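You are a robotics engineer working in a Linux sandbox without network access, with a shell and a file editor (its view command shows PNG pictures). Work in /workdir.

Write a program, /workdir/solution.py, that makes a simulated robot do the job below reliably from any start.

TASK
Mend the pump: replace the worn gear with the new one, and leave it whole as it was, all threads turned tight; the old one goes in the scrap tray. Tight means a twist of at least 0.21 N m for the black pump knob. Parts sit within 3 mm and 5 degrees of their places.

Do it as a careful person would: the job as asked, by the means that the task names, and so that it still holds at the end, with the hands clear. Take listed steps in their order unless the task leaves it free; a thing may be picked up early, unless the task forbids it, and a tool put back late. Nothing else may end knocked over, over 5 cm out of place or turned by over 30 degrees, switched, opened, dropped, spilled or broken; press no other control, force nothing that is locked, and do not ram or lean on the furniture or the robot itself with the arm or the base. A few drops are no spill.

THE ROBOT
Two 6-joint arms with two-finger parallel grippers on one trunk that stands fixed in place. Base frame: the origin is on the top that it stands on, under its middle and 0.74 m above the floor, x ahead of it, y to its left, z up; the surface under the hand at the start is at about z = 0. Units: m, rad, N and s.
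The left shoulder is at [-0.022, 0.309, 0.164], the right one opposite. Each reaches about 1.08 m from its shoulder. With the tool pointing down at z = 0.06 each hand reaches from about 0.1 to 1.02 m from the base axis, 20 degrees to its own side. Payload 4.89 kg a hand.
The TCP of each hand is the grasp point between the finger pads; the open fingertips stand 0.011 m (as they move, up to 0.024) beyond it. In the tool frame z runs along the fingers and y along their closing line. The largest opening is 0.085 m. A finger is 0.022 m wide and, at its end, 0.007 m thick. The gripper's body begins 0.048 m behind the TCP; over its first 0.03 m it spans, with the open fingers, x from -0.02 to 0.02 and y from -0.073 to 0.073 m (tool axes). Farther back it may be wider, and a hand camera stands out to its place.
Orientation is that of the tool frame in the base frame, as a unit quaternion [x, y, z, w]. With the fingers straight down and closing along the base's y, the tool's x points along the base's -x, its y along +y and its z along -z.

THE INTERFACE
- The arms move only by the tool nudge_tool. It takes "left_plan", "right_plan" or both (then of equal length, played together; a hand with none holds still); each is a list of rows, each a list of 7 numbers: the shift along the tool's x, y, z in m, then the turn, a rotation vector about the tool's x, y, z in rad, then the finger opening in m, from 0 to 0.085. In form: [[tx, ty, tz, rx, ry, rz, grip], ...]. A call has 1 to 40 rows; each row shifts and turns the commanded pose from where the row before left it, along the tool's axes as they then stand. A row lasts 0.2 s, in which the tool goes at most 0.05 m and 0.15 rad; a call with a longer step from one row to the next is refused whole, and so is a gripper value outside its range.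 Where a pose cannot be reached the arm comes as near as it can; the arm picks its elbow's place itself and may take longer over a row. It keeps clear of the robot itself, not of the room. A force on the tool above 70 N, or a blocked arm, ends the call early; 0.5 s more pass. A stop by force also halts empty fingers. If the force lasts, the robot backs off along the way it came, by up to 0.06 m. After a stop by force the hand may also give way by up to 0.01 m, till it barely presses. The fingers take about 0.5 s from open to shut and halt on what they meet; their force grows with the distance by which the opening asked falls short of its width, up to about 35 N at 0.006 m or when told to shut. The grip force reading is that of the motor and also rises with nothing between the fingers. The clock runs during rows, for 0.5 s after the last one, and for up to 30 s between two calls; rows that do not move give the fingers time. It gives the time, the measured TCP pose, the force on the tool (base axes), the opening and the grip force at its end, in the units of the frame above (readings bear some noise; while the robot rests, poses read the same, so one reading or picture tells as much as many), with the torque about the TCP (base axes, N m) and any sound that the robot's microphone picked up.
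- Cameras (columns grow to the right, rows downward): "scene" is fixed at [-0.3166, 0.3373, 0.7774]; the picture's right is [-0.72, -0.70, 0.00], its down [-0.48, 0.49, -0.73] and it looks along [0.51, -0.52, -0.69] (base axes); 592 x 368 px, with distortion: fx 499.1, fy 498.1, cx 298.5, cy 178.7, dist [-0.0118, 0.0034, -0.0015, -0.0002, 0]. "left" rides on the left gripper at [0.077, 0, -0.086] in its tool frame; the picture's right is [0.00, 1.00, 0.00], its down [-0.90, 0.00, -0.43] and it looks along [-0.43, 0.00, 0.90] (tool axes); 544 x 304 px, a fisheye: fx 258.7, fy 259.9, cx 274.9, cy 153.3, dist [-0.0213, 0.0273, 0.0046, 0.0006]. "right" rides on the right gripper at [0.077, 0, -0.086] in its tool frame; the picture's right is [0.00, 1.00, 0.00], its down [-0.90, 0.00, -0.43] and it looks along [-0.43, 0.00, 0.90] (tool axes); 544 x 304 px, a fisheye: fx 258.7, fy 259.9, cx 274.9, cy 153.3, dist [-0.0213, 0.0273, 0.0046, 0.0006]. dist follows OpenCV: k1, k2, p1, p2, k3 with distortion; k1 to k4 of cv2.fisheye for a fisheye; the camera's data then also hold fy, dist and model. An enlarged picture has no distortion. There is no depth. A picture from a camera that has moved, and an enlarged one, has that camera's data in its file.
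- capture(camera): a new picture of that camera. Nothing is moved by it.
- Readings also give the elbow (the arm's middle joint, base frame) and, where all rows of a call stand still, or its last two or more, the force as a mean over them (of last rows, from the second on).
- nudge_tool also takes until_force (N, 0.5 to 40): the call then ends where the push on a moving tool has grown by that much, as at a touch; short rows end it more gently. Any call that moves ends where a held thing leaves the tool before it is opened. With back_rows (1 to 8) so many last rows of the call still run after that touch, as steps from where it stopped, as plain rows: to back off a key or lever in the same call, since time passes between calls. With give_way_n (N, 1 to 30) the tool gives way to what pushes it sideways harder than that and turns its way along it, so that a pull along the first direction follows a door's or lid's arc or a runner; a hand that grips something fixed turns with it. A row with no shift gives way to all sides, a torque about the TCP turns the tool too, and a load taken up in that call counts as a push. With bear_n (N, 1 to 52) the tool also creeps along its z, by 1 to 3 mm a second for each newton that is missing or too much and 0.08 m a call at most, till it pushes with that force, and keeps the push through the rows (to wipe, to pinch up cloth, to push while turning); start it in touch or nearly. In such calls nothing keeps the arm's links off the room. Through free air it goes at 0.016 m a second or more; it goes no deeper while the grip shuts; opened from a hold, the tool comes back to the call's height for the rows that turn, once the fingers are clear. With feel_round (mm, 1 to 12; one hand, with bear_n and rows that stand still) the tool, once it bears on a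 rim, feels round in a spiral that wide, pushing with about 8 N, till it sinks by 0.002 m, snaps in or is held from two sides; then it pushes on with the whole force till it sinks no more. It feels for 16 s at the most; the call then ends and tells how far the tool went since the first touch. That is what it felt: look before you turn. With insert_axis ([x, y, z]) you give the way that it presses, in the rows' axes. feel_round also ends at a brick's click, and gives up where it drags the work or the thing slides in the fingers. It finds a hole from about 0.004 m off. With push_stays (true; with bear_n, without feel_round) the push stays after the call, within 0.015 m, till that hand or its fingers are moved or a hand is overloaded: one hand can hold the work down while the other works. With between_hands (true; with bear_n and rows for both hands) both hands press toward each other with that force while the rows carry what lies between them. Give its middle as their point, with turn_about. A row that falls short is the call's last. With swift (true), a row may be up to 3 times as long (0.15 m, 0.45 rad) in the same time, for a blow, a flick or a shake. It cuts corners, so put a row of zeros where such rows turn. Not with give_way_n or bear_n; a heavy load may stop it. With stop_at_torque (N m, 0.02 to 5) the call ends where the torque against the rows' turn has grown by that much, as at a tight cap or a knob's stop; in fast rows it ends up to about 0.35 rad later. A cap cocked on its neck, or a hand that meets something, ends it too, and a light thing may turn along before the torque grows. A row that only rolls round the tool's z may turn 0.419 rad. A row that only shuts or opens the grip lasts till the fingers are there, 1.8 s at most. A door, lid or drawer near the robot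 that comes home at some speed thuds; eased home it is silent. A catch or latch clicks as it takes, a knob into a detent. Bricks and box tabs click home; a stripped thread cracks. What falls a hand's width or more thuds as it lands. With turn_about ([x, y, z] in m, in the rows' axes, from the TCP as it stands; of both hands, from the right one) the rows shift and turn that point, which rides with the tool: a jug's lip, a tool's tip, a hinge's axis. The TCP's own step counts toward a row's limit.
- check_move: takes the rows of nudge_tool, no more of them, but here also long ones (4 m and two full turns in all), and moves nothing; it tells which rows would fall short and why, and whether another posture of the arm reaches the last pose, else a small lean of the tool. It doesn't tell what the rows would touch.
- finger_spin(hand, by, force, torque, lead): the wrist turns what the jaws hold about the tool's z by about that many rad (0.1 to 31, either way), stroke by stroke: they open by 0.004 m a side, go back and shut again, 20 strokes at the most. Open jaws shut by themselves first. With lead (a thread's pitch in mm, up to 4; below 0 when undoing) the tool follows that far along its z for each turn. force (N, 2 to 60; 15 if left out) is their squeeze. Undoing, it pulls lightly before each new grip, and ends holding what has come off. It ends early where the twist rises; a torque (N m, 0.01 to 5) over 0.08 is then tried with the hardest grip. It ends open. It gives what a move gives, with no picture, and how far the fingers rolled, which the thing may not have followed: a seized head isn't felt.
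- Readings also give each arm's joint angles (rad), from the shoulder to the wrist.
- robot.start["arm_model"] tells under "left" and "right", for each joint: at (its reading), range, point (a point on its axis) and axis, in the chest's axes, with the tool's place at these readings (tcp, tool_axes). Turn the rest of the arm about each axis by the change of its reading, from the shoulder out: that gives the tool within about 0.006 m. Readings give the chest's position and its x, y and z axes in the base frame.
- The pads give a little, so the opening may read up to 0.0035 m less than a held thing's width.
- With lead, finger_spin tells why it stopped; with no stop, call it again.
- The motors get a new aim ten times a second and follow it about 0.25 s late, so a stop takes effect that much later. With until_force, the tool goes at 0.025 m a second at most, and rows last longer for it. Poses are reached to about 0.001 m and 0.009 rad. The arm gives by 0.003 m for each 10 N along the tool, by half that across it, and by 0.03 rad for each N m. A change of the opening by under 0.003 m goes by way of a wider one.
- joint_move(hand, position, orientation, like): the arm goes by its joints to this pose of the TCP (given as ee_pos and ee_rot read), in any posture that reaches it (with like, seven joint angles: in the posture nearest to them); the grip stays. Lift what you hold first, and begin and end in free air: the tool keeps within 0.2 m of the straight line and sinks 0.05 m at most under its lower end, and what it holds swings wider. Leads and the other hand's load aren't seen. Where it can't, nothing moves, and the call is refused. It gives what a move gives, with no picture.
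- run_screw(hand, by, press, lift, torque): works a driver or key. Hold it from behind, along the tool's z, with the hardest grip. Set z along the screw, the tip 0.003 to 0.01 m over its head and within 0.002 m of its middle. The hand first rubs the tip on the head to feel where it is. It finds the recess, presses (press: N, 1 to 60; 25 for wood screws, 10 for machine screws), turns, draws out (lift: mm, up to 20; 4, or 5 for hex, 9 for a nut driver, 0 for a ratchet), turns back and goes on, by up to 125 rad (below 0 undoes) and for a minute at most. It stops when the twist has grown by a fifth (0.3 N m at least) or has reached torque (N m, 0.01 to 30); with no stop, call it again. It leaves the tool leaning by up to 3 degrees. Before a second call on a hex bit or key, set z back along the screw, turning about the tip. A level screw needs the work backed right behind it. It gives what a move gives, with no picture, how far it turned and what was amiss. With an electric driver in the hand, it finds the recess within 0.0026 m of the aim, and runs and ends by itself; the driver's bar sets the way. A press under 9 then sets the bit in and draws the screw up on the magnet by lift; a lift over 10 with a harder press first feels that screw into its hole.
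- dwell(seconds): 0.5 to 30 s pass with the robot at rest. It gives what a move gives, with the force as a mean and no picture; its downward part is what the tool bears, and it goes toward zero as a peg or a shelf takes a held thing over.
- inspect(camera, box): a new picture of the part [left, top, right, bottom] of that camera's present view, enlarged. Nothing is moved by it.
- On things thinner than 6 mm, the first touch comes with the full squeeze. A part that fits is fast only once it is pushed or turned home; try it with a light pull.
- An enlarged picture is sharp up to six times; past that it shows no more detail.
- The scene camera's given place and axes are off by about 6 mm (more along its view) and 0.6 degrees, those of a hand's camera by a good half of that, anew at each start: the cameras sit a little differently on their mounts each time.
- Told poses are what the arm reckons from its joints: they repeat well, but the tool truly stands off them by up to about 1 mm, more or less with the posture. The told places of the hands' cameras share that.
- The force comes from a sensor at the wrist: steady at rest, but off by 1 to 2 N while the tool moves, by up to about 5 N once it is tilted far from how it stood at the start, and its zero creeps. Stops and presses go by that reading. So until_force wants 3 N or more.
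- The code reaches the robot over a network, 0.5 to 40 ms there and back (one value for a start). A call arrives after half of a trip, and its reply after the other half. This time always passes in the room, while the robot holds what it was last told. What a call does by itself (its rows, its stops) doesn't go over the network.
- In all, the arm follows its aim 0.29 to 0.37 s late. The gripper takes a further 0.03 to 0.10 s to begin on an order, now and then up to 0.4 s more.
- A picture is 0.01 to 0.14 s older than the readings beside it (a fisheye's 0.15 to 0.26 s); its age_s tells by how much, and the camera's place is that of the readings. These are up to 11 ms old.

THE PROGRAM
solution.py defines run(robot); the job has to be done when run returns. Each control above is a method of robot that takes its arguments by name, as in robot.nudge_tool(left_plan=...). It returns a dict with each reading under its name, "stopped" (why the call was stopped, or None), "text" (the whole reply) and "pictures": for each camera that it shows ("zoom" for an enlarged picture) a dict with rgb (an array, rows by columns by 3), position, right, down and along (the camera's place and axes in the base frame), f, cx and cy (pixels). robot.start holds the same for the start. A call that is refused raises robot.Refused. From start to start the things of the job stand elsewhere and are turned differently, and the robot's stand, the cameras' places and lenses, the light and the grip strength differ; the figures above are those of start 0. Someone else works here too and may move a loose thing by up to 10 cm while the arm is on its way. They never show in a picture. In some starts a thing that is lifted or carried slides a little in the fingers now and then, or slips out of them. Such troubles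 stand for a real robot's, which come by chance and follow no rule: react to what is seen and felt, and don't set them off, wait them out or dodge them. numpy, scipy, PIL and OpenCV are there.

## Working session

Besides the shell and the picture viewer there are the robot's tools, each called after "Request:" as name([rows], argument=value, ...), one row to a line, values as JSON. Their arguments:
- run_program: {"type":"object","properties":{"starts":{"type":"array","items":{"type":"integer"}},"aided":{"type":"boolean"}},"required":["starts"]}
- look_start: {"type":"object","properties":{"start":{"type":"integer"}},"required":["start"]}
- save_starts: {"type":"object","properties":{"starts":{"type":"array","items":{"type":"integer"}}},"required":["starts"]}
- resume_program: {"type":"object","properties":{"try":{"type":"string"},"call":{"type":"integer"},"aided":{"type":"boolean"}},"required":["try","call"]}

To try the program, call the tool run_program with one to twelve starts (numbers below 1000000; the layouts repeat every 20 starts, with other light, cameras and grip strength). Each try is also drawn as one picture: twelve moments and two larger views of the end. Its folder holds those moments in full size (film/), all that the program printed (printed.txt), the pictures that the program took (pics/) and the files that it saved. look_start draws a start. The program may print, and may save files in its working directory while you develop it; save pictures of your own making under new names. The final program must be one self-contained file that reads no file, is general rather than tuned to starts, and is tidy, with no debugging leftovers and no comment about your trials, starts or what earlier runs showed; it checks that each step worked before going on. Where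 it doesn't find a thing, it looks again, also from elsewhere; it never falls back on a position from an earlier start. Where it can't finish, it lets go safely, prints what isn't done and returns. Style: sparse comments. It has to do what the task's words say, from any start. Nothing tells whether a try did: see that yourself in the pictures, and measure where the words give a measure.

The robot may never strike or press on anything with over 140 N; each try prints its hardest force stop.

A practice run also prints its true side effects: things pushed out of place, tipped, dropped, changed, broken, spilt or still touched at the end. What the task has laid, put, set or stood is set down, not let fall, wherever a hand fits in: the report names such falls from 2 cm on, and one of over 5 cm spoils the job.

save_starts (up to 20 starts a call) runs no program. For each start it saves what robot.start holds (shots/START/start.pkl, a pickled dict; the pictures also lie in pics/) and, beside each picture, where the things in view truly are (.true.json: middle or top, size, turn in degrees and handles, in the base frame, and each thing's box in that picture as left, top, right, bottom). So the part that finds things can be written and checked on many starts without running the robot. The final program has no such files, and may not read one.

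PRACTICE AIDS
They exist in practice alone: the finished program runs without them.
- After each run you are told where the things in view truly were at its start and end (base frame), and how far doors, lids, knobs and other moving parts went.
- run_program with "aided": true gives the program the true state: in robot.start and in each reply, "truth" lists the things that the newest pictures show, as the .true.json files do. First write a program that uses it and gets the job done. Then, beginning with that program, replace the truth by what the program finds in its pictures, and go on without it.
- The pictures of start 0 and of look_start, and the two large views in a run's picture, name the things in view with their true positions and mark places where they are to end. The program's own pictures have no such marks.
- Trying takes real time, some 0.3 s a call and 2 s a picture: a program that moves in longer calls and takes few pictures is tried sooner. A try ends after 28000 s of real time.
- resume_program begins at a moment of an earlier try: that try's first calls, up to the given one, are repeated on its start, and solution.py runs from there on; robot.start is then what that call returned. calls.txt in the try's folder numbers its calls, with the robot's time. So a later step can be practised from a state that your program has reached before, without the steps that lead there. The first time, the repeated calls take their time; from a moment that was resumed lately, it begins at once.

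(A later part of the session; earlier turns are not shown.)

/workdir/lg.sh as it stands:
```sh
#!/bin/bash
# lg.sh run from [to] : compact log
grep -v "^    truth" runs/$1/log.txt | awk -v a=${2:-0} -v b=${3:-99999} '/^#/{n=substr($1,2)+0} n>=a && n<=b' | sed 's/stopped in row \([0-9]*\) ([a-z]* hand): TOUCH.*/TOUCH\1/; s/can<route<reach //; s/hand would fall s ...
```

View /tmp/a.png

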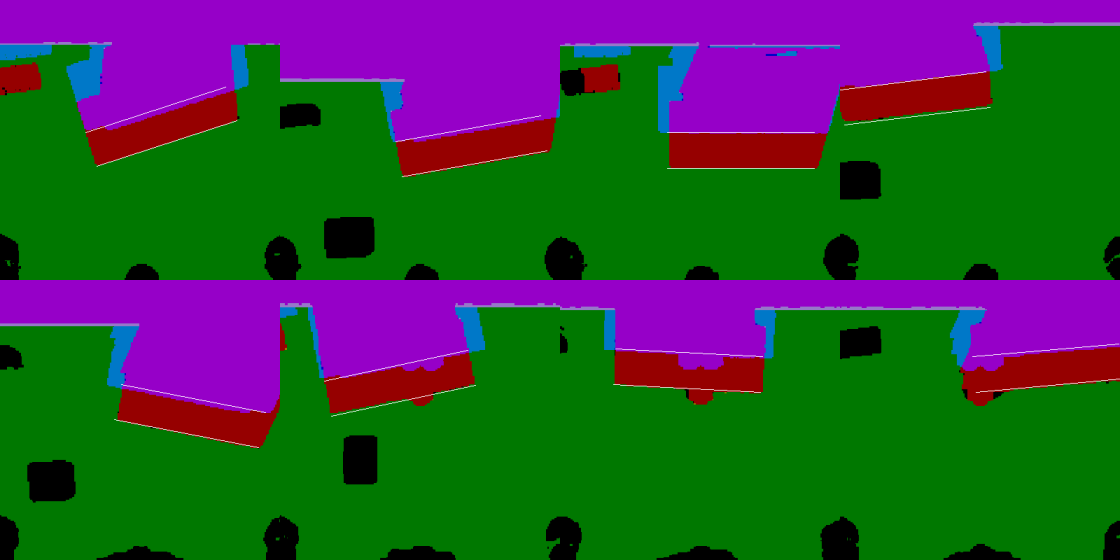

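Request:
run_program(starts=[17,18,19,11], aided=true)

```text
start 17: the program ran to its end; ended at 1171 s after 617 calls; force stops 0; side effects: none; picture: runs/015_start17/film.png
truly, at the start (base frame, m): new gear middle [0.134, -0.151, 0.018], turned 104.0 degrees; white pump cover middle [0.23, -0.07, 0.058], turned -90.0 degrees; black pump knob middle [0.23, -0.019, 0.082], turned -90.0 degrees; black pump knob middle [0.23, -0.121, 0.082], turned -90.0 degrees; scrap tray top [0.23, 0.2, 0.004], turned -87.0 degrees; leaflet middle [0.491, -0.082, 0.133], turned -90.0 degrees; grease carton middle [0.56, 0.36, 0.02], turned -82.0 degrees; scrap tray middle [0.23, 0.2, 0.014], turned -87.0 degrees
truly, at the end (base frame, m): steel drive gear middle [0.23, -0.054, 0.048], turned -90.0 degrees; new gear middle [0.23, -0.086, 0.048], turned 180.0 degrees; white pump cover middle [0.23, -0.07, 0.058], turned 90.0 degrees; black pump knob middle [0.23, -0.019, 0.081], turned -129.0 degrees; black pump knob middle [0.23, -0.121, 0.081], turned 105.0 degrees; worn gear middle [0.235, 0.198, 0.022], turned -75.0 degrees; scrap tray top [0.23, 0.202, 0.004], turned -87.0 degrees; leaflet middle [0.491, -0.082, 0.133], turned -90.0 degrees; scrap tray middle [0.23, 0.202, 0.014], turned -87.0 degrees
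SLIP knob #111 [310.1  40.5  17.5] y-168.2 t0.3
MISPLACE scrap tray #145 [ -9. -79.   0.]
SLIP cover #215 [ 279.1 -177.5   57.5] y58.1 t0.2
SLIP cover #245 [ 257.8 -129.5   97.3] y70.6 t0.2
MISPLACE knob #337 [ 32. -11.   0.]
SLIP knob #368 [ 205.7 -174.8   34.5] y-117.5 t0.2
SLIP knob #468 [248.9  -3.7  96.5] y-153.2 t0.2
The pump is mended.
calls 617 robot s 1171 real s 1619

start 18: the program ran to its end; ended at 940 s after 496 calls; force stops 0; side effects: none; picture: runs/015_start18/film.png
truly, at the start (base frame, m): new gear middle [0.285, -0.284, 0.018], turned -171.0 degrees; white pump cover middle [0.23, -0.12, 0.058], turned -90.0 degrees; black pump knob middle [0.23, -0.069, 0.082], turned -90.0 degrees; black pump knob middle [0.23, -0.171, 0.082], turned -90.0 degrees; scrap tray top [0.23, 0.15, 0.004], turned -87.0 degrees; leaflet middle [0.504, -0.109, 0.133], turned -89.0 degrees; grease carton middle [0.56, 0.31, 0.02], turned -82.0 degrees
truly, at the end (base frame, m): new gear middle [0.23, -0.136, 0.048], turned 108.0 degrees; white pump cover middle [0.23, -0.119, 0.058], turned -90.0 degrees; black pump knob middle [0.23, -0.069, 0.081], turned -106.0 degrees; black pump knob middle [0.23, -0.171, 0.081], turned 56.0 degrees; worn gear middle [0.229, 0.151, 0.022], turned -72.0 degrees; scrap tray top [0.23, 0.15, 0.004], turned -87.0 degrees; leaflet middle [0.504, -0.109, 0.133], turned -89.0 degrees; scrap tray middle [0.23, 0.15, 0.014], turned -87.0 degrees
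SLIP knob #68 [ 282.  -160.1   77.6] y-175.4 t0.2
SLIP cover #138 [251.8  22.3  22.8] y-0.3 t0.2
MISPLACE scrap tray #160 [ 41. -20.   0.]
SLIP new gear #210 [ 256.1 -206.9   58.3] y96.7 t0.3
MISPLACE knob #336 [  1. -22.   0.]
SLIP knob #368 [229.7 -69.4  98.6] y-161.1 t0.3
The pump is mended.
calls 496 robot s 940 real s 1342

start 19: the program ran to its end; ended at 748 s after 402 calls; force stops 0; side effects: none; picture: runs/015_start19/film.png
truly, at the start (base frame, m): new gear middle [0.251, -0.108, 0.018], turned 75.0 degrees; white pump cover middle [0.23, 0.08, 0.058], turned -90.0 degrees; black pump knob middle [0.23, 0.131, 0.082], turned -90.0 degrees; black pump knob middle [0.23, 0.029, 0.082], turned -90.0 degrees; scrap tray top [0.23, 0.35, 0.004], turned -87.0 degrees; leaflet middle [0.432, 0.024, 0.133], turned -89.0 degrees; grease carton middle [0.56, 0.51, 0.02], turned -82.0 degrees; scrap tray middle [0.23, 0.35, 0.014], turned -87.0 degrees
truly, at the end (base frame, m): steel drive gear middle [0.23, 0.096, 0.048], turned -90.0 degrees; white pump cover middle [0.23, 0.08, 0.058], turned -90.0 degrees; black pump knob middle [0.23, 0.131, 0.081], turned 38.0 degrees; black pump knob middle [0.23, 0.029, 0.081], turned -27.0 degrees; worn gear middle [0.231, 0.346, 0.022], turned -165.0 degrees; scrap tray top [0.23, 0.35, 0.004], turned -87.0 degrees; leaflet middle [0.432, 0.024, 0.133], turned -89.0 degrees; scrap tray middle [0.23, 0.35, 0.014], turned -87.0 degrees
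SLIP knob #111 [239.8 234.2  22.6] y-158.1 t1.0
MISPLACE scrap tray #150 [34. 24.  0.]
SLIP cover #243 [212.4 -67.8  57.5] y117.6 t0.2
The pump is mended.
calls 402 robot s 748 real s 1095

start 11: the program ran to its end; ended at 1064 s after 544 calls; force stops 0; side effects: none; picture: runs/015_start11/film.png
truly, at the start (base frame, m): new gear middle [0.353, -0.125, 0.018], turned 100.0 degrees; white pump cover middle [0.23, -0.02, 0.058], turned -90.0 degrees; black pump knob middle [0.23, 0.031, 0.082], turned -90.0 degrees; black pump knob middle [0.23, -0.071, 0.082], turned -90.0 degrees; scrap tray top [0.23, 0.25, 0.004], turned -87.0 degrees; leaflet middle [0.533, -0.008, 0.133], turned -97.0 degrees; grease carton middle [0.56, 0.41, 0.02], turned -82.0 degrees
truly, at the end (base frame, m): steel drive gear middle [0.23, -0.004, 0.048], turned -90.0 degrees; new gear middle [0.23, -0.036, 0.048], turned -180.0 degrees; white pump cover middle [0.23, -0.02, 0.058], turned 89.0 degrees; black pump knob middle [0.23, 0.031, 0.081], turned 51.0 degrees; black pump knob middle [0.23, -0.071, 0.081], turned 55.0 degrees; worn gear middle [0.229, 0.249, 0.022], turned 32.0 degrees; scrap tray top [0.23, 0.25, 0.004], turned -87.0 degrees; leaflet middle [0.533, -0.008, 0.133], turned -97.0 degrees; scrap tray middle [0.23, 0.25, 0.014], turned -87.0 degrees
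SLIP knob #67 [230.7 -72.1  98.9] y-147.7 t0.2
SLIP cover #155 [ 229.1 -128.9   61.3] y20.4 t0.2
MISPLACE scrap tray #224 [26. 44.  0.]
SLIP worn gear #234 [235.5  13.5  96.9] y72.0 t0.3
SLIP new gear #316 [252.3 -53.2  97.1] y93.9 t0.4
MISPLACE cover #353 [ 49. -18.   0.]
SLIP knob #401 [272.7 -63.9  82.4] y-152.2 t0.2
The pump is mended.
calls 544 robot s 1064 real s 1521
```

```bash
cd /workdir && for r in 015_start11 015_start17; do echo == $r; grep -n "cover\b.*->\|true:\|DROP\|look<pick.*cover\|gap5[56]\.[0-9]" runs/$r/log.txt | grep "cover\|set_grip<grasp\|feel<seat\|feel<set_down\|true: \[(\[[^)]*)\]$" | grep -v "match" | sed 's/  */ /g; s/play<//; s/stopped in.*//; s/fit_freely fit_freely//' | cut -c1-135 | head -22; done; echo; W=150 ./lg.sh 015_start17 145 212 | grep -v "^ no\|refus\|views_round\|overviews\|make_way" | sed 's/play<//' | head -32
```

```text
== 015_start11
130:#151 t306 r set_grip<grasp | [229.7 -20.6 71.3] y89.8 t0.4 u1.57 gap56.0 f[-0.1 -0.5 0.4] tw-0.03 
132: DROP take off the cover 9 19
145: <examine<locate #174 cover n4 spot [ 220. -132. 12.] -> 0.91 [ 229.3 -123. 5.1] y-0.5 t10.0 axis [ 0. -0.17 0.98] mid [ 229.34 -12
146: true: [([0.229, -0.125, 0.017], 179.0, 10)]
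155: <examine<locate #191 cover n4 spot [ 216.4 -173.38 16.89] -> 0.95 [ 229.2 -122.8 4.9] y179.8 t9.8 axis [ 0.01 -0.17 0.99] mid [ 22
156: true: [([0.229, -0.125, 0.017], 180.0, 10)]
165: <examine<locate #208 cover n4 spot [ 229.23 -174.87 16.97] -> 0.94 [ 229.2 -122.7 4.9] y179.6 t10.3 axis [ 0. -0.18 0.98] mid [ 22
166: true: [([0.229, -0.125, 0.017], 180.0, 10)]
171:#214 t438 r set_grip<grasp | [ 189.4 -126.9 30.7] y179.5 t10.1 u3.13 gap56.0 f[-0.1 0.1 0.8] tw-0.02 
175:#219 t449 r feel<set_down | [ 160.4 -157.1 26.1] y177.0 t0.5 u3.09 gap56.0 f[-0.3 -0.2 -2.7] tw0.00 
202: true: [([0.307, -0.13, 0.014], 47.0, 124)]
227: true: [([0.303, 0.138, 0.018], 32.0, 0)]
267: true: [([0.406, -0.055, 0.018], 87.0, 0)]
290: refine look<pick<pick #356 cover 0.48 [ 227. -161.1 0. ] y177.1 t0.0
300: <examine<locate #374 cover n4 spot [ 196. -160. 12.] -> 0.90 [ 200.3 -159.8 0.2] y176.9 t0.2 axis [ 0. -0. 1.] mid [ 200.29 -159.8
301: true: [([0.2, -0.159, 0.012], 177.0, 0)]
304: refine look<pick<pick #377 cover 0.92 [ 199.8 -159.7 0. ] y177.0 t0.0
308:#381 t745 r set_grip<grasp | [ 199.4 -160. 24.1] y176.9 t0.3 u3.09 gap56.0 f[ 0.1 -0.1 0.7] tw0.01 
315:#387 t754 r feel<seat | [230.2 -21. 109.1] y90.3 t0.3 u1.58 gap56.0 f[ 0.7 0.3 -2.4] tw-0.02 
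== 015_start17
118:#136 t283 r set_grip<grasp | [229.5 -70.2 71.3] y89.8 t0.2 u1.57 gap56.1 f[-0.6 0. 1.4] tw0.00 {'head pan, tilt': [0.349, 1.176]} 
121:#140 t294 r feel<set_down | [ 299.6 -219.9 25.3] y44.9 t0.1 u0.78 gap56.1 f[ 0.1 0.5 -2.8] tw0.01 
185: refine look<pick<pick #207 cover 0.89 [ 299.7 -220.2 0. ] y44.8 t0.0
189:#211 t397 r set_grip<grasp | [ 299.9 -220.2 25. ] y44.8 t0.1 u0.78 gap56.1 f[-0.7 0.2 0.9] tw0.00 {'head pan, tilt': [0.349, 1.176]
191: DROP fit the cover 4 20
204: <examine<locate #234 cover n4 spot [ 280. -220. 12.] -> 0.85 [ 294.3 -206.5 -0. ] y-133.2 t0.5 axis [-0.01 0.01 1. ] mid [ 294.22 
205: true: [([0.295, -0.206, 0.012], -133.0, 0)]
208: refine look<pick<pick #237 cover 0.78 [ 294.2 -206.1 0. ] y46.6 t0.0
212:#241 t448 r set_grip<grasp | [ 294.1 -206. 25.5] y46.4 t0.1 u0.81 gap56.1 f[-1. 0.1 2.2] tw0.02 {'head pan, tilt': [0.349, 1.176]} 
226: <examine<locate #264 cover n4 spot [ 308. -212. 12.] -> 0.90 [ 325.6 -189.9 24. ] y-172.7 t179.5 axis [ 0. -0.01 -1. ] mid [ 325.7
227: true: [([0.326, -0.19, 0.012], -126.0, 180)]
234:#272 t498 r set_grip<grasp | [ 329.4 -184.5 25.9] y54.2 t28.9 u0.95 gap56.1 f[-1. 0.2 -0. ] tw0.12 {'head pan, tilt': [0.349, 1.176
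238:#277 t509 r feel<set_down | [ 302.2 -273.1 73. ] y99.3 t61.2 u1.73 gap56.1 f[ 0.6 -2.6 -2.8] tw-0.10 
246: <examine<locate #292 cover n4 spot [ 299.9 -259.37 66.07] -> 0.84 [ 302.7 -271.3 66.3] y99.4 t90.0 axis [-0.16 0.99 -0. ] mid [ 30
247: true: [([0.301, -0.26, 0.066], -81.0, 90)]
252:#298 t553 r set_grip<grasp | [ 298.4 -248.1 72.2] y99.2 t63.1 u1.73 gap56.1 f[1.4 1.7 3.6] tw-0.15 {'head pan, tilt': [0.349, 1.176
258:#305 t573 r feel<set_down | [ 309. -323.5 24.3] y-80.8 t26.8 u-1.41 gap56.1 f[0. 0.9 0.1] tw0.04 
268: <examine<locate #322 cover n4 spot [ 309.98 -329.85 12. ] -> 0.90 [ 309.9 -329.2 0. ] y99.1 t0.2 axis [ 0. -0. 1.] mid [ 309.94 -3
269: true: [([0.311, -0.33, 0.012], -81.0, 0)]
272: refine look<pick<pick #325 cover 0.96 [ 309.8 -329.7 0. ] y98.9 t0.0
276:#329 t614 r set_grip<grasp | [ 309.5 -329.9 25. ] y-81.2 t0.2 u-1.42 gap56.1 f[-0.9 0.3 0.9] tw-0.02 {'head pan, tilt': [0.349, 1.1
283:#335 t626 r feel<seat | [229.6 -70. 77.6] y89.7 t0.1 u1.57 gap56.1 f[ 0. 0. -1.8] tw0.00 

#147 t301 r go<reach | [228.6 -85.4 133.9] y90.1 t0.2 u1.57 gap32.6 f[-0.4 0.1 -0.6] tw0.01 {'head pan, tilt': [0.349, 1.176]} 
#148 t302 r go<grasp | [228.7 -86.4 112.3] y90.1 t0.2 u1.57 gap32.6 f[-0.1 0.7 0.5] tw0.01 {'head pan, tilt': [0.349, 1.176]} 
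#149 t305 r feel<grasp | [229. -86.6 71.5] y90.1 t0.2 u1.57 gap32.6 f[-0.4 0.7 0.6] tw0.02 {'head pan, tilt': [0.349, 1.176]} 
#150 t306 r go<grasp | [229.1 -86.5 71.7] y90.1 t0.2 u1.57 gap32.6 f[-0.2 0.6 0.4] tw0.02 {'head pan, tilt': [0.349, 1.176]} 
#151 t307 r set_grip<grasp | [229.1 -86.5 71.8] y89.6 t0.1 u1.56 gap11.9 f[-0. 0.4 1. ] tw0.01 {'head pan, tilt': [0.349, 1.176]} 
#152 t309 r feel<lift | [229. -86.7 99.9] y89.6 t0.1 u1.56 gap11.9 f[0. -0.2 -0.3] tw-0.02 {'head pan, tilt': [0.349, 1.176]} 
#154 t314 r go<reach | [215.8 122.1 82.3] y90.0 t0.1 u1.57 gap11.9 f[0.1 0. -0. ] tw0.00 {'head pan, tilt': [0.349, 1.176]} 
#155 t316 r feel<set_down | [216. 122.4 69.8] y90.0 t0.1 u1.57 gap11.9 f[-0.4 0.2 1.5] tw0.00 TOUCH5
#156 t317 r go<set_down | [214. 122.6 92. ] y90.0 t0.1 u1.57 gap11.9 f[-0.2 -0.4 -0.4] tw-0.01 {'head pan, tilt': [0.349, 1.176]} 
#158 t320 r go<reach | [309.9 119.9 55.4] y90.0 t0.1 u1.57 gap11.9 f[-0.3 0.3 0.4] tw0.01 {'head pan, tilt': [0.349, 1.176]} 
#159 t322 r feel<set_down | [309.8 120. 41.7] y90.0 t0.1 u1.57 gap11.9 f[-0.4 0. 0.8] tw0.02 TOUCH5
#160 t323 r set_grip<release | [309.7 120. 41.7] y90.0 t0.1 u1.57 gap26.5 f[-0.7 -0.2 0.3] tw0.01 {'head pan, tilt': [0.349, 1.176]} 
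#161 t324 r go<release | [310.1 119.3 91.7] y90.0 t0.1 u1.57 gap26.5 f[-0.6 -0.4 -0.6] tw-0.02 {'head pan, tilt': [0.349, 1.176]} 
#163 t329 r go<reach | [328.4 -240.5 419.3] y0.0 t16.2 u0.00 gap85.3 f[-1.3 -0.3 -2. ] tw0.00 {'head pan, tilt': [0.349, 1.176]} 
#164 t330 r go<reach | [329.6 -240.1 419.5] y0.0 t16.2 u0.00 gap85.3 f[-1.3 -0.5 -2.2] tw-0.02 {'head pan, tilt': [0.349, 1.176]} 
 sighting find_tray<scrap_gear<<module> #165 scrap tray [229.3 194.9 0. ] y92.0 t0.0
#167 t333 r go<reach | [330.6 -30.2 419.9] y-0.4 t25.7 u-0.01 gap85.3 f[-1.6 -0.6 -2.4] tw-0.10 {'head pan, tilt': [0.349, 1.176]} 
 sighting find_tray<scrap_gear<<module> #168 scrap tray [228.8 196.9 0. ] y90.0 t0.0
#172 t341 l go<reach | [309.6 119.6 104.5] y-0.1 t0.2 u-0.00 gap32.3 f[0.4 -0.4 0.3] tw0.01 {'head pan, tilt': [0.349, 1.176]} elb [0.019, 0.436]
 match look<pick<pick #173 worn gear 0.95 [304.6 121.7 0. ] y33.0 t0.0
 refine look<pick<pick #173 worn gear 1.00 [304.3 121.8 0. ] y33.3 t0.0
#174 t343 l go<grasp | [303.2 121.5 82.5] y-0.1 t0.2 u-0.00 gap32.3 f[0.3 -0.2 0.4] tw0.01 {'head pan, tilt': [0.349, 1.176]} elb [0.031, 0.429] 
#175 t345 l feel<grasp | [304.7 121.5 41.5] y-0.1 t0.2 u-0.00 gap32.3 f[0.2 -0.2 0.3] tw0.01 {'head pan, tilt': [0.349, 1.176]} elb [0.07, 0.406]
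#176 t346 l go<grasp | [304.7 121.6 41.6] y-0.1 t0.2 u-0.00 gap32.3 f[0.3 -0. 0.3] tw0.00 {'head pan, tilt': [0.349, 1.176]} elb [0.07, 0.406] [0
#177 t347 l set_grip<grasp | [304.7 121.6 41.7] y0.1 t0.2 u0.00 gap11.9 f[0.2 -0.2 1.1] tw0.01 {'head pan, tilt': [0.349, 1.176]} elb [0.07, 0.40
#178 t349 l feel<lift | [304.5 121.7 53.5] y0.1 t0.2 u0.00 gap11.9 f[0.3 0. 0.1] tw-0.01 {'head pan, tilt': [0.349, 1.176]} elb [0.058, 0.413] [0
#180 t352 l go<reach | [228.4 196. 81.9] y0.1 t0.2 u0.00 gap11.9 f[0.1 0.2 0.1] tw0.02 {'head pan, tilt': [0.349, 1.176]} elb [-0.099, 0.485] [-0
#181 t354 l feel<set_down | [229.6 196.5 45.5] y0.1 t0.1 u0.00 gap11.9 f[0.2 -0.3 0.7] tw0.02 TOUCH9
#182 t355 l set_grip<release | [229. 197.3 45.5] y0.1 t0.1 u0.00 gap26.5 f[0.2 -0.3 0.5] tw0.01 {'head pan, tilt': [0.349, 1.176]} elb [-0.058, 0
#183 t356 l go<release | [229. 197. 95.5] y0.1 t0.0 u0.00 gap26.9 f[-0.4 0.3 0.6] tw0.00 {'head pan, tilt': [0.349, 1.176]} elb [-0.113, 0.49] [-
#187 t365 r go<reach | [127.9 -153.5 104.4] y0.2 t0.1 u0.00 gap32.3 f[0. 0.3 0.4] tw0.02 {'head pan, tilt': [0.349, 1.176]} 
#188 t366 r go<reach | [129. -152.9 104.5] y0.2 t0.1 u0.00 gap32.3 f[-0.4 0.6 0. ] tw-0.01 {'head pan, tilt': [0.349, 1.176]} 
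```

```bash
cd /workdir && cat build.sh && wc -l src/* && cat src/a_head.py
```

```text
#!/bin/bash
cd /workdir; cat src/a_head.py src/b_vision.py src/b2_scene.py src/c_arm.py src/d_bench.py $(ls src/d2_*.py 2>/dev/null) src/e_job.py "$@" > solution.py; python -m pyflakes solution.py 2>/dev/null | head; python -c "import ast;ast.parse(open('solution.py').read())"; wc -l solution.py
  109 src/a_head.py
  282 src/b2_scene.py
  375 src/b_vision.py
  182 src/c_arm.py
  422 src/d_bench.py
  364 src/e_job.py
 1734 total
"""Mend the gear pump: open it, scrap the worn gear, fit the new one, close and tighten it."""
from functools import lru_cache

import cv2
import numpy as np
from scipy.ndimage import gaussian_filter1d, map_coordinates, maximum_filter1d
from scipy.optimize import least_squares
from scipy.spatial.transform import Rotation as Rot

PI = np.pi
UP = np.array([0.0, 0.0, 1.0])

# The pump: distances from its middle and heights over the table.
STUD_OUT, GEAR_OUT = 0.051, 0.0164
CHAMBER_Z, HOUSING_Z, COVER_Z, STUD_Z = 0.030, 0.046, 0.070, 0.085
PITCH, THREAD_LENGTH = 0.001, 0.0065
TRAY_FLOOR = 0.004


class Failed(Exception):
    """The job cannot go on."""


class Slipped(Exception):
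    """The part has left the fingers."""


def frame(p, yaw=0.0):
    T = np.eye(4)
    T[:3, :3] = Rot.from_rotvec([0, 0, yaw]).as_matrix()
    T[:3, 3] = p
    return T


def moved(T, step):
    """T shifted and turned along its own axes."""
    D = np.eye(4)
    D[:3, :3] = Rot.from_rotvec(step[3:6]).as_matrix()
    D[:3, 3] = step[:3]
    return T @ D


def shifted(T, d):
    return frame(d) @ T


def pitched(T, angle):
    return moved(T, [0, 0, 0, 0, angle, 0])


def apply(T, X):
    return X @ T[:3, :3].T + T[:3, 3]


inv = np.linalg.inv


def pos(T):
    return T[:3, 3].copy()


def yaw_of(T):
    return np.arctan2(T[1, 0] - T[0, 1], T[0, 0] + T[1, 1])


def tilt_of(T):
    return np.arccos(np.clip(T[2, 2], -1, 1))


def wrap(a, period=2 * PI):
    return (a + period / 2) % period - period / 2


def unit(v):
    return v / (np.linalg.norm(v) + 1e-12)


def heading(a):
    return np.array([np.cos(a), np.sin(a), 0.0])


def apart(a, b):
    return np.hypot(a[0] - b[0], a[1] - b[1])


def cheapest(options):
    """The choice with the least cost among (cost, choice) pairs, or None."""
    return min(options, key=lambda option: option[0], default=(0, None))[1]


def step_between(A, B):
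    D = inv(A) @ B
    return np.r_[pos(D), Rot.from_matrix(D[:3, :3]).as_rotvec()]


def backed(T, d):
    """The hand drawn back along its fingers."""
    return moved(T, [0, 0, d, 0, 0, 0])


def at_height(T, z):
    return shifted(T, (z - T[2, 3]) * UP)


def turned_near(T, yaw, period):
    """The level pose that looks like T and is nearest to this yaw."""
    return frame(pos(T), yaw + wrap(yaw_of(T) - yaw, period))
```

```bash
cd /workdir && cat src/b_vision.py
```

```text
class View:
    """A picture from a hand's camera; mount corrects the told camera pose, tint is the table's colour."""

    def __init__(self, pic, mount, hand, gap, tint):
        self.rgb, self.hand, self.gap = np.asarray(pic["rgb"])[..., :3], hand, gap
        self.tint = tint
        self.told = frame(pic["position"])
        self.told[:3, :3] = Rot.from_matrix(np.c_[pic["right"], pic["down"], pic["along"]]).as_matrix()
        self.f = np.array([pic["f"], pic.get("fy", pic["f"])])
        self.c = np.array([pic["cx"], pic["cy"]])
        self.dist = pic["dist"] if pic.get("model") == "fisheye" else None
        self.mount(mount)

    def mount(self, mount):
        self.pose = moved(self.told, mount)
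        self.eye = pos(self.pose)

    def project(self, X):
        v = (X - self.eye) @ self.pose[:3, :3]
        if self.dist is None:
            return v[..., :2] / np.maximum(v[..., 2:], 1e-3) * self.f + self.c
        r = np.hypot(v[..., 0], v[..., 1]) + 1e-9
        a = np.minimum(np.arctan2(r, v[..., 2]), 1.4)
        a = a * (1 + sum(k * a ** (2 * i + 2) for i, k in enumerate(self.dist)))
        return v[..., :2] * (a / r)[..., None] * self.f + self.c

    def sees(self, X, margin=2):
        """Whether the points are in the picture and their lines of sight pass the fingers."""
        uv = self.project(X)
        ok = (uv > margin).all(-1) & (uv < np.array(self.rgb.shape[1::-1]) - 1 - margin).all(-1)
        if self.dist is not None:
            ok &= np.linalg.norm((uv - self.c) / self.f, axis=-1) < 1.02
        eye = apply(inv(self.hand), self.eye)
        d = apply(inv(self.hand), X) - eye
        for x in (-0.012, 0.0, 0.012):
            t = (x - eye[0]) / np.maximum(d[..., 0], 1e-6)
            out, z = np.abs(eye[1] + t * d[..., 1]) - self.gap / 2, eye[2] + t * d[..., 2]
            finger = (z > 1.8 * self.gap ** 2 - 0.026) & (out > -0.002) & (out < 0.012 + 0.6 * np.maximum(z + 0.01, 0))
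            ok &= ~finger & (z < 0.048)
        return ok

    def plan(self, image, centre, half, res):
        """The image laid onto the level plane through centre: columns along x, rows along y."""
        g = np.arange(-round(half / res), round(half / res) + 1) * res
        X = np.stack(np.broadcast_arrays(centre[0] + g[None, :], centre[1] + g[:, None], centre[2]), -1)
        uv = self.project(X).astype(np.float32)
        flat = cv2.remap(image, uv[..., 0], uv[..., 1], cv2.INTER_LINEAR, borderMode=cv2.BORDER_REPLICATE)
        return flat, self.sees(X)


def gaudiness(c):
    return np.maximum(np.abs(c[..., 0] - c[..., 2]) - 0.25, 0)


def blackness(rgb):
    """High where dark and not green, since a highlight can make black as light as the table."""
    c = np.log(rgb.astype(np.float32) + 15)
    return 0.3 * c[..., 0] - 0.9 * c[..., 1] + 0.3 * c[..., 2] - 0.6 * gaudiness(c)


def blueness(rgb):
    c = rgb.astype(np.float32)
    return (c[..., 2] - 0.5 * c[..., 0] - 0.5 * c[..., 1]) / (c.sum(-1) + 30)


def brownness(rgb):
    c = rgb.astype(np.float32)
    return (c[..., 0] - c[..., 2]) / (c.sum(-1) + 30)


def whiteness(rgb):
    c = np.log(rgb.astype(np.float32) + 8)
    return 0.7 * c[..., 0] - 0.75 * c[..., 1] + 0.3 * c[..., 2] - 0.9 * gaudiness(c)


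class Prism:
    RES, HALF = 0.0001, 700

    def __init__(self, corners, low, high, spacing=0.0008):
        self.corners, self.low, self.high, self.spacing = corners, low, high, spacing
        ring = np.vstack([corners, corners[:1]])
        run = np.r_[0, np.cumsum(np.linalg.norm(np.diff(ring, axis=0), axis=1))]
        s = np.arange(0, run[-1], spacing)

        def at(t):
            return np.stack([np.interp(t % run[-1], run, ring[:, i]) for i in (0, 1)], -1)

        t = at(s + 0.0003) - at(s - 0.0003)
        self.points = at(s)
        self.normals = np.c_[t[:, 1], -t[:, 0], 0 * s] / np.linalg.norm(t, axis=1)[:, None]
        self.mask = np.zeros((2 * self.HALF + 1,) * 2, np.uint8)
        cv2.fillPoly(self.mask, [np.round((corners / self.RES + self.HALF) * 16).astype(np.int32)], 1, shift=4)

    def holds(self, X):
        i = np.clip(np.round(X / self.RES).astype(int) + self.HALF, 0, 2 * self.HALF)
        return (self.mask[i[..., 1], i[..., 0]] > 0) & (X[..., 2] > self.low) & (X[..., 2] < self.high)

    def hides(self, eye, X):
        """Whether the lines of sight through X meet the prism, all in the part's frame."""
        d = X - eye
        z = np.linspace(self.low + 1e-6, self.high - 1e-6, 24)[:, None]
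        return self.holds(eye + d * ((z - eye[2]) / d[:, 2])[..., None]).any(0)


def star(count, profile):
    """Outline with count lobes, from (along, across) points of half a lobe in mm."""
    half = np.array([complex(*p) for p in profile]) / 1000
    lobe = np.r_[half[:0:-1].conj(), half]
    z = np.concatenate([lobe * np.exp(2j * PI * k / count) for k in range(count)])
    return np.c_[z.real, z.imag]


SPOKES = np.array([heading(a) for a in np.arange(24) * PI / 12])


def disc(r):
    return r * np.array([heading(a)[:2] for a in np.arange(48) * PI / 24])


def oblong(a, b, r):
    return np.array([[sx * (a - r), sy * (b - r)] + r * heading((k + t) * PI / 2)[:2]
                     for k, (sx, sy) in enumerate([(1, 1), (-1, 1), (-1, -1), (1, -1)])
                     for t in np.linspace(0, 1, 6)])


class Block:
    """An upright box with rounded corners, half a long and half b wide."""

    def __init__(self, a, b, r, low, high, x=0.0, y=0.0):
        size = np.array([a, b, (high - low) / 2])
        self.middle, self.core, self.r = np.array([x, y, (low + high) / 2]), size - [r, r, 0], r
        ring = oblong(a, b, r)
        self.hull = self.middle + np.vstack([np.c_[ring, np.full(len(ring), z)] for z in (-size[2], size[2])])
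        grid = np.stack(np.meshgrid(*(np.linspace(-s, s, int(s / 0.005) + 2) for s in size)), -1).reshape(-1, 3)
        self.points = np.vstack([self.hull[::2], (self.middle + grid)[self.distance(self.middle + grid) < 1e-6]])

    def distance(self, X):
        d = np.maximum(np.abs(X - self.middle) - self.core, 0)
        return np.hypot(np.maximum(np.hypot(d[..., 0], d[..., 1]) - self.r, 0), d[..., 2])


def rod(r, low, high, x=0.0):
    return Block(r, r, r, low, high, x)


class Shape:
    """The bulk of a thing as blocks; its frame lies in the middle of its foot, x along a lobe or its length."""

    def __init__(self, name, colour, blocks):
        self.name, self.colour, self.blocks = name, colour, blocks
        self.points = np.vstack([block.points for block in blocks])
        self.middle, self.top = blocks[0].middle, self.points[:, 2].max()
        self.radius = np.linalg.norm(blocks[0].hull[:, :2], axis=1).max()
        self.area = cv2.contourArea(cv2.convexHull(blocks[0].hull[:, :2].astype(np.float32)))

    def distance(self, X):
        return np.min([block.distance(X) for block in self.blocks], 0)


class Part(Shape):
    """A shape that is handled: its exact outline, the handles where it is pinched, the tilts that it rests at."""

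    def __init__(self, name, colour, look, blocks, prisms, bores, fold, handles, tilts):
        super().__init__(name, colour, blocks)
        self.look, self.prisms, self.bores, self.handles, self.tilts = look, prisms, bores, handles, tilts
        self.period, self.round = 2 * PI / fold, fold > 2
        self.top, self.width = prisms[0].high, handles[0][1]

    def on_ground(self, T):
        """T moved so that the part's middle is over the origin and its lowest point at zero."""
        return shifted(T, -np.r_[apply(T, self.middle)[:2], apply(T, self.points)[:, 2].min()])

    def levelled(self, T):
        """T made level if it is nearly upright or upside down."""
        for tilt in (0, PI):
            if tilt_of(pitched(T, tilt)) < 0.004 / self.radius:
                level = pitched(frame(0, yaw_of(pitched(T, tilt))), tilt)
                return shifted(level, apply(T, self.middle) - apply(level, self.middle))
        return T

    def disorder(self, T):
        """How far from upright; the cover's long side counts as the farthest."""
        return round(tilt_of(T) + (0 if self.round else 3 * abs(T[2, 1])), 3)

    def rests(self, handle):
        """The poses on the ground that turning it about the handle's closing line leads to, the best first."""
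        turns = [pitched(np.eye(4), way * tilt) @ inv(handle) for tilt in self.tilts for way in (1, -1)]
        return sorted(map(self.on_ground, turns[1:]), key=self.disorder)

    def shadow(self, eye, yaw, res, half):
        """What it covers of the plane of its top face, seen from eye (counted from its foot)."""
        n, turn = 2 * half + 1, frame(0, yaw)[:2, :2]
        image = np.zeros((3 * n, 3 * n), np.uint8)
        for prism in self.prisms:
            for z in np.linspace(prism.low, prism.high, 10):
                xy = eye[:2] + (prism.corners @ turn.T - eye[:2]) * (eye[2] - self.top) / (eye[2] - z)
                cv2.fillPoly(image, [np.round(((xy / res + half) * 3 + 1) * 16).astype(np.int32)], 255, shift=4)
        return cv2.resize(image, (n, n), interpolation=cv2.INTER_AREA).astype(np.float32) / 255

    def silhouette(self, eye):
        """Points and normals of the outline that stands against the background."""
        body = self.prisms[0]
        points, normals = [], []
        for z in (body.high, body.low):
            X = np.c_[body.points, np.full(len(body.points), z)]
            d = X - eye
            side = (d * body.normals).sum(1) / d[:, 2] * (body.high - body.low)
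            keep = side < 0.0003 if z == body.high else side > 0.0025
            for prism in self.prisms:
                for out in (0.0005, 0.001):
                    keep &= ~prism.hides(eye, X + out * body.normals)
            points.append(X[keep])
            normals.append(body.normals[keep])
        for x, r, z in self.bores:
            if z == body.high:
                points.append([x, 0, z] + r * SPOKES)
                normals.append(-SPOKES)
        return np.vstack(points), np.vstack(normals)

    @lru_cache(maxsize=None)
    def creases(self, *sight):
        """Points and directions of all the edges that show from this side."""
        sight = unit(np.array(sight))
        lines = [([x, 0, z] + r * SPOKES, np.cross(UP, SPOKES)) for x, r, z in self.bores if (z - 0.001) * sight[2] > 0]
        for prism in self.prisms:
            for z in (prism.low, prism.high):
                lines.append((np.c_[prism.points, np.full(len(prism.points), z)], np.cross(UP, prism.normals)))
            facing, z = prism.normals @ sight > 0, np.arange(prism.low, prism.high, prism.spacing)[:, None]
            lines += [(np.r_[p, 0] + z * UP, 0 * z + UP) for p in prism.points[facing != np.roll(facing, 1)]]
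        X, along = (np.vstack(column) for column in zip(*lines))
        rays = X + sight * np.arange(0.002, 0.04, 0.001)[:, None, None]
        shown = ~np.any([prism.holds(rays).any(0) for prism in self.prisms], 0)
        return X[shown], along[shown]


GEAR = ([rod(0.0195, 0, 0.015), rod(0.00625, 0.015, 0.036)],
        [Prism(star(10, [(19.45, 0), (19.35, 0.8), (16.1, 2.25), (11.7, 2.15), (11.4, 3.6)]), 0.0003, 0.0147),
         Prism(disc(0.0063), 0.015, 0.036)],
        [], 10, [(frame(0.028 * UP), 0.0125), (frame(0.0075 * UP), 0.039)], (0, 0.3, 0.55, PI / 2, 2.13))
NEW_GEAR = Part("new gear", "blue", blueness, *GEAR)
WORN_GEAR = Part("worn gear", "brown", brownness, *GEAR)
KNOB = Part("knob", "black", blackness, [rod(0.016, 0.0075, 0.023), rod(0.009, 0, 0.0075)],
            [Prism(star(6, [(16.0, 0), (15.4, 2.5), (13.0, 4.4), (11.4, 6.5)]), 0.0075, 0.0225),
             Prism(disc(0.009), 0.0, 0.0075)],
            [(0, 0.003, 0)], 6, [(frame(0.015 * UP), 0.032)], (0, 0.15, 0.82, PI / 2, PI))
COVER = Part("cover", "white", whiteness, [Block(0.066, 0.028, 0.005, 0, 0.024)],
             [Prism(oblong(0.066, 0.028, 0.005), 0.0, 0.024, 0.0015)],
             [(end * x, r, z) for end in (-1, 1)
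              for x, r, z in ((STUD_OUT, 0.0034, 0.024), (STUD_OUT, 0.0034, 0), (GEAR_OUT, 0.0066, 0))],
             2, [(moved(frame([x, 0, 0.011]), [0, 0, 0, roll, 0, 0]), width) for x in (0, -0.035, 0.035)
                 for roll, width in ((0, 0.056), (PI / 2, 0.024))], (0, 0.15, PI / 2, PI))
TRAY = Shape("scrap tray", "red", [Block(0.065, 0.05, 0.008, 0, TRAY_FLOOR)]
             + [Block(0.065, 0.002, 0.001, 0, 0.028, y=y) for y in (-0.048, 0.048)]
             + [Block(0.002, 0.05, 0.001, 0, 0.028, x=x) for x in (-0.063, 0.063)])
PUMP = Shape("pump", "white", [Block(0.081, 0.061, 0.002, 0, 0.008), Block(0.067, 0.029, 0.002, 0, CHAMBER_Z)]
             + [block for end in (-1, 1) for block in (Block(0.067, 0.004, 0.002, 0, HOUSING_Z, y=end * 0.025),
                                                       Block(0.015, 0.029, 0.002, 0, HOUSING_Z, x=end * 0.052),
                                                       Block(0.01, 0.01, 0.002, 0, 0.04, y=end * 0.038),
                                                       rod(0.003, 0, STUD_Z, end * STUD_OUT))])
CLOSED_PUMP = Shape("closed pump", "white", [Block(0.067, 0.029, 0.002, 0, 0.093)])
DRIVE_GEAR = Shape("drive gear", "grey", GEAR[0])


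def match(view, shape, near, reach):
    """Best (score, pose) of the upright part within reach of near."""
    res, half = shape.radius / 36, 64
    image = cv2.GaussianBlur(shape.look(view.rgb), (0, 0), 1.0)
    flat, seen = view.plan(image, near + shape.top * UP, reach + half * res, res)
    flat[~seen] = np.median(flat)
    best = (-1.0, frame(near))
    count = 12 if shape.round else 60
    for yaw in np.arange(count) * shape.period / count:
        body = shape.shadow(view.eye - near, yaw, res, half)
        band = cv2.dilate(body, cv2.getStructuringElement(cv2.MORPH_ELLIPSE, (13, 13)))
        scores = cv2.matchTemplate(flat, body, cv2.TM_CCOEFF_NORMED, mask=(band > 0).astype(np.float32))
        _, score, _, at = cv2.minMaxLoc(np.where(np.abs(scores) <= 1, scores, 0))
        if score > best[0]:
            offset = (np.array(at) - (scores.shape[0] - 1) / 2) * res
            best = (score, frame(near + [*offset, 0], yaw))
    return best


class Edges:
    """The picture's edges within reach of the part's expected silhouette."""

    def __init__(self, view, image, shape, pose, reach):
        X, N = shape.silhouette(apply(inv(pose), view.eye))
        keep = view.sees(apply(pose, X), 6)
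        self.view, self.X, N = view, X[keep], N[keep]
        uv = view.project(apply(pose, self.X))
        t = view.project(apply(pose, self.X + 1e-4 * np.cross(UP, N))) - uv
        n = np.c_[t[:, 1], -t[:, 0]] / np.linalg.norm(t, axis=1)[:, None]
        self.n = n * np.sign((n * (view.project(apply(pose, self.X + 1e-4 * N)) - uv)).sum(1))[:, None]
        self.metre = np.linalg.norm(pos(pose) - view.eye) / view.f[0]
        span = max(3.0, reach / self.metre)
        s = np.arange(-span - 3, span + 3.01, 0.5)
        line = uv[:, None] + self.n[:, None] * s[:, None]
        profile = map_coordinates(image, [line[..., 1], line[..., 0]], order=1, mode="nearest")
        drop = -gaussian_filter1d(profile, 2.4, axis=1, order=1, mode="nearest") * 7
        i = 1 + np.argmax((drop * np.exp(-0.7 * (s / span) ** 2))[:, 1:-1], 1)
        rows = np.arange(len(i))
        for _ in range(2):
            i = np.clip(i + np.sign(drop[rows, i + 1] - drop[rows, i - 1]).astype(int)
                        * (np.maximum(drop[rows, i + 1], drop[rows, i - 1]) > drop[rows, i]), 1, len(s) - 2)
        a, b, c = (drop[rows, i + k] for k in (-1, 0, 1))
        found = s[i] + 0.25 * np.clip((c - a) / np.maximum(2 * b - a - c, 1e-9), -2, 2)
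        self.uv = uv + self.n * found[:, None]
        self.weight = np.clip((b - 0.015) / 0.06, 0, 1)

    def misses(self, pose):
        return ((self.view.project(apply(pose, self.X)) - self.uv) * self.n).sum(1) * self.metre

    def cost(self, pose):
        e = self.misses(pose) / 0.00015
        return 0.5 * self.weight * np.sign(e) * np.sqrt(np.log1p(e * e))

    def support(self, pose):
        good = (np.abs(self.misses(pose)) < max(0.0003, self.metre)) & (self.weight > 0.25)
        return good.sum() / max(len(good), 20)


FLAT = np.array([0.01, 0.01, 1e-6, 1e-6, 1e-6, 0.3])


def refine(view, shape, pose, freedom=FLAT, reaches=(0.0015, 0.0007, 0.0004), axes=None):
    """Fit the silhouette; freedom is the expected error along and about the axes."""
    image = shape.look(view.rgb)
    axes = pose if axes is None else axes
    local = inv(axes) @ pose
    x = np.zeros(6)
    for reach in reaches:
        edges = Edges(view, image, shape, moved(axes, x * freedom) @ local, reach)
        x = least_squares(lambda x: np.r_[edges.cost(moved(axes, x * freedom) @ local), x], x, max_nfev=25).x
    pose = moved(axes, x * freedom) @ local
    return edges.support(pose), pose


def calibrate(views, shape, poses):
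    """Camera mount and level poses of like parts, from views that were taken round them."""
    scale = np.r_[[0.004] * 3, [0.007] * 3, np.tile([0.01, 0.01, 0.3], len(poses))]

    def unpack(x):
        x = x * scale
        for view in views:
            view.mount(x[:6])
        return x[:6], [moved(T, [a, b, 0, 0, 0, c]) for T, (a, b, c) in zip(poses, x[6:].reshape(-1, 3))]

    def cost(x):
        now = unpack(x)[1]
        return np.concatenate([x] + [edges.cost(now[k]) for k, edges in sights])

    def plain_cost(x):
        now = unpack(x)[1]
        return np.concatenate([x] + [0.3 * edges.weight * edges.misses(now[k]) / 0.0005 for k, edges in sights])

    images = [shape.look(view.rgb) for view in views]
    x = np.zeros(len(scale))
    for reach in (0.009, 0.003):
        now, sights = unpack(x)[1], []
        for view, image in zip(views, images):
            for k, pose in enumerate(now):
                found = turned_near(match(view, shape, pos(pose), reach)[1], yaw_of(pose), shape.period)
                support, found = refine(view, shape, found, FLAT + [0, 0, 0.004, 0, 0, 0])
                if support > 0.5:
                    sights.append((k, Edges(view, image, shape, found, 0.0004)))
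        x = least_squares(plain_cost, x, loss="soft_l1").x
    for reach in (0.0008, 0.0004):
        now = unpack(x)[1]
        sights = [(k, Edges(view, image, shape, pose, reach))
                  for view, image in zip(views, images) for k, pose in enumerate(now)]
        x = least_squares(cost, x, max_nfev=30).x
    mount, now = unpack(x)
    return mount, now, [edges.support(now[k]) for k, edges in sights]
```

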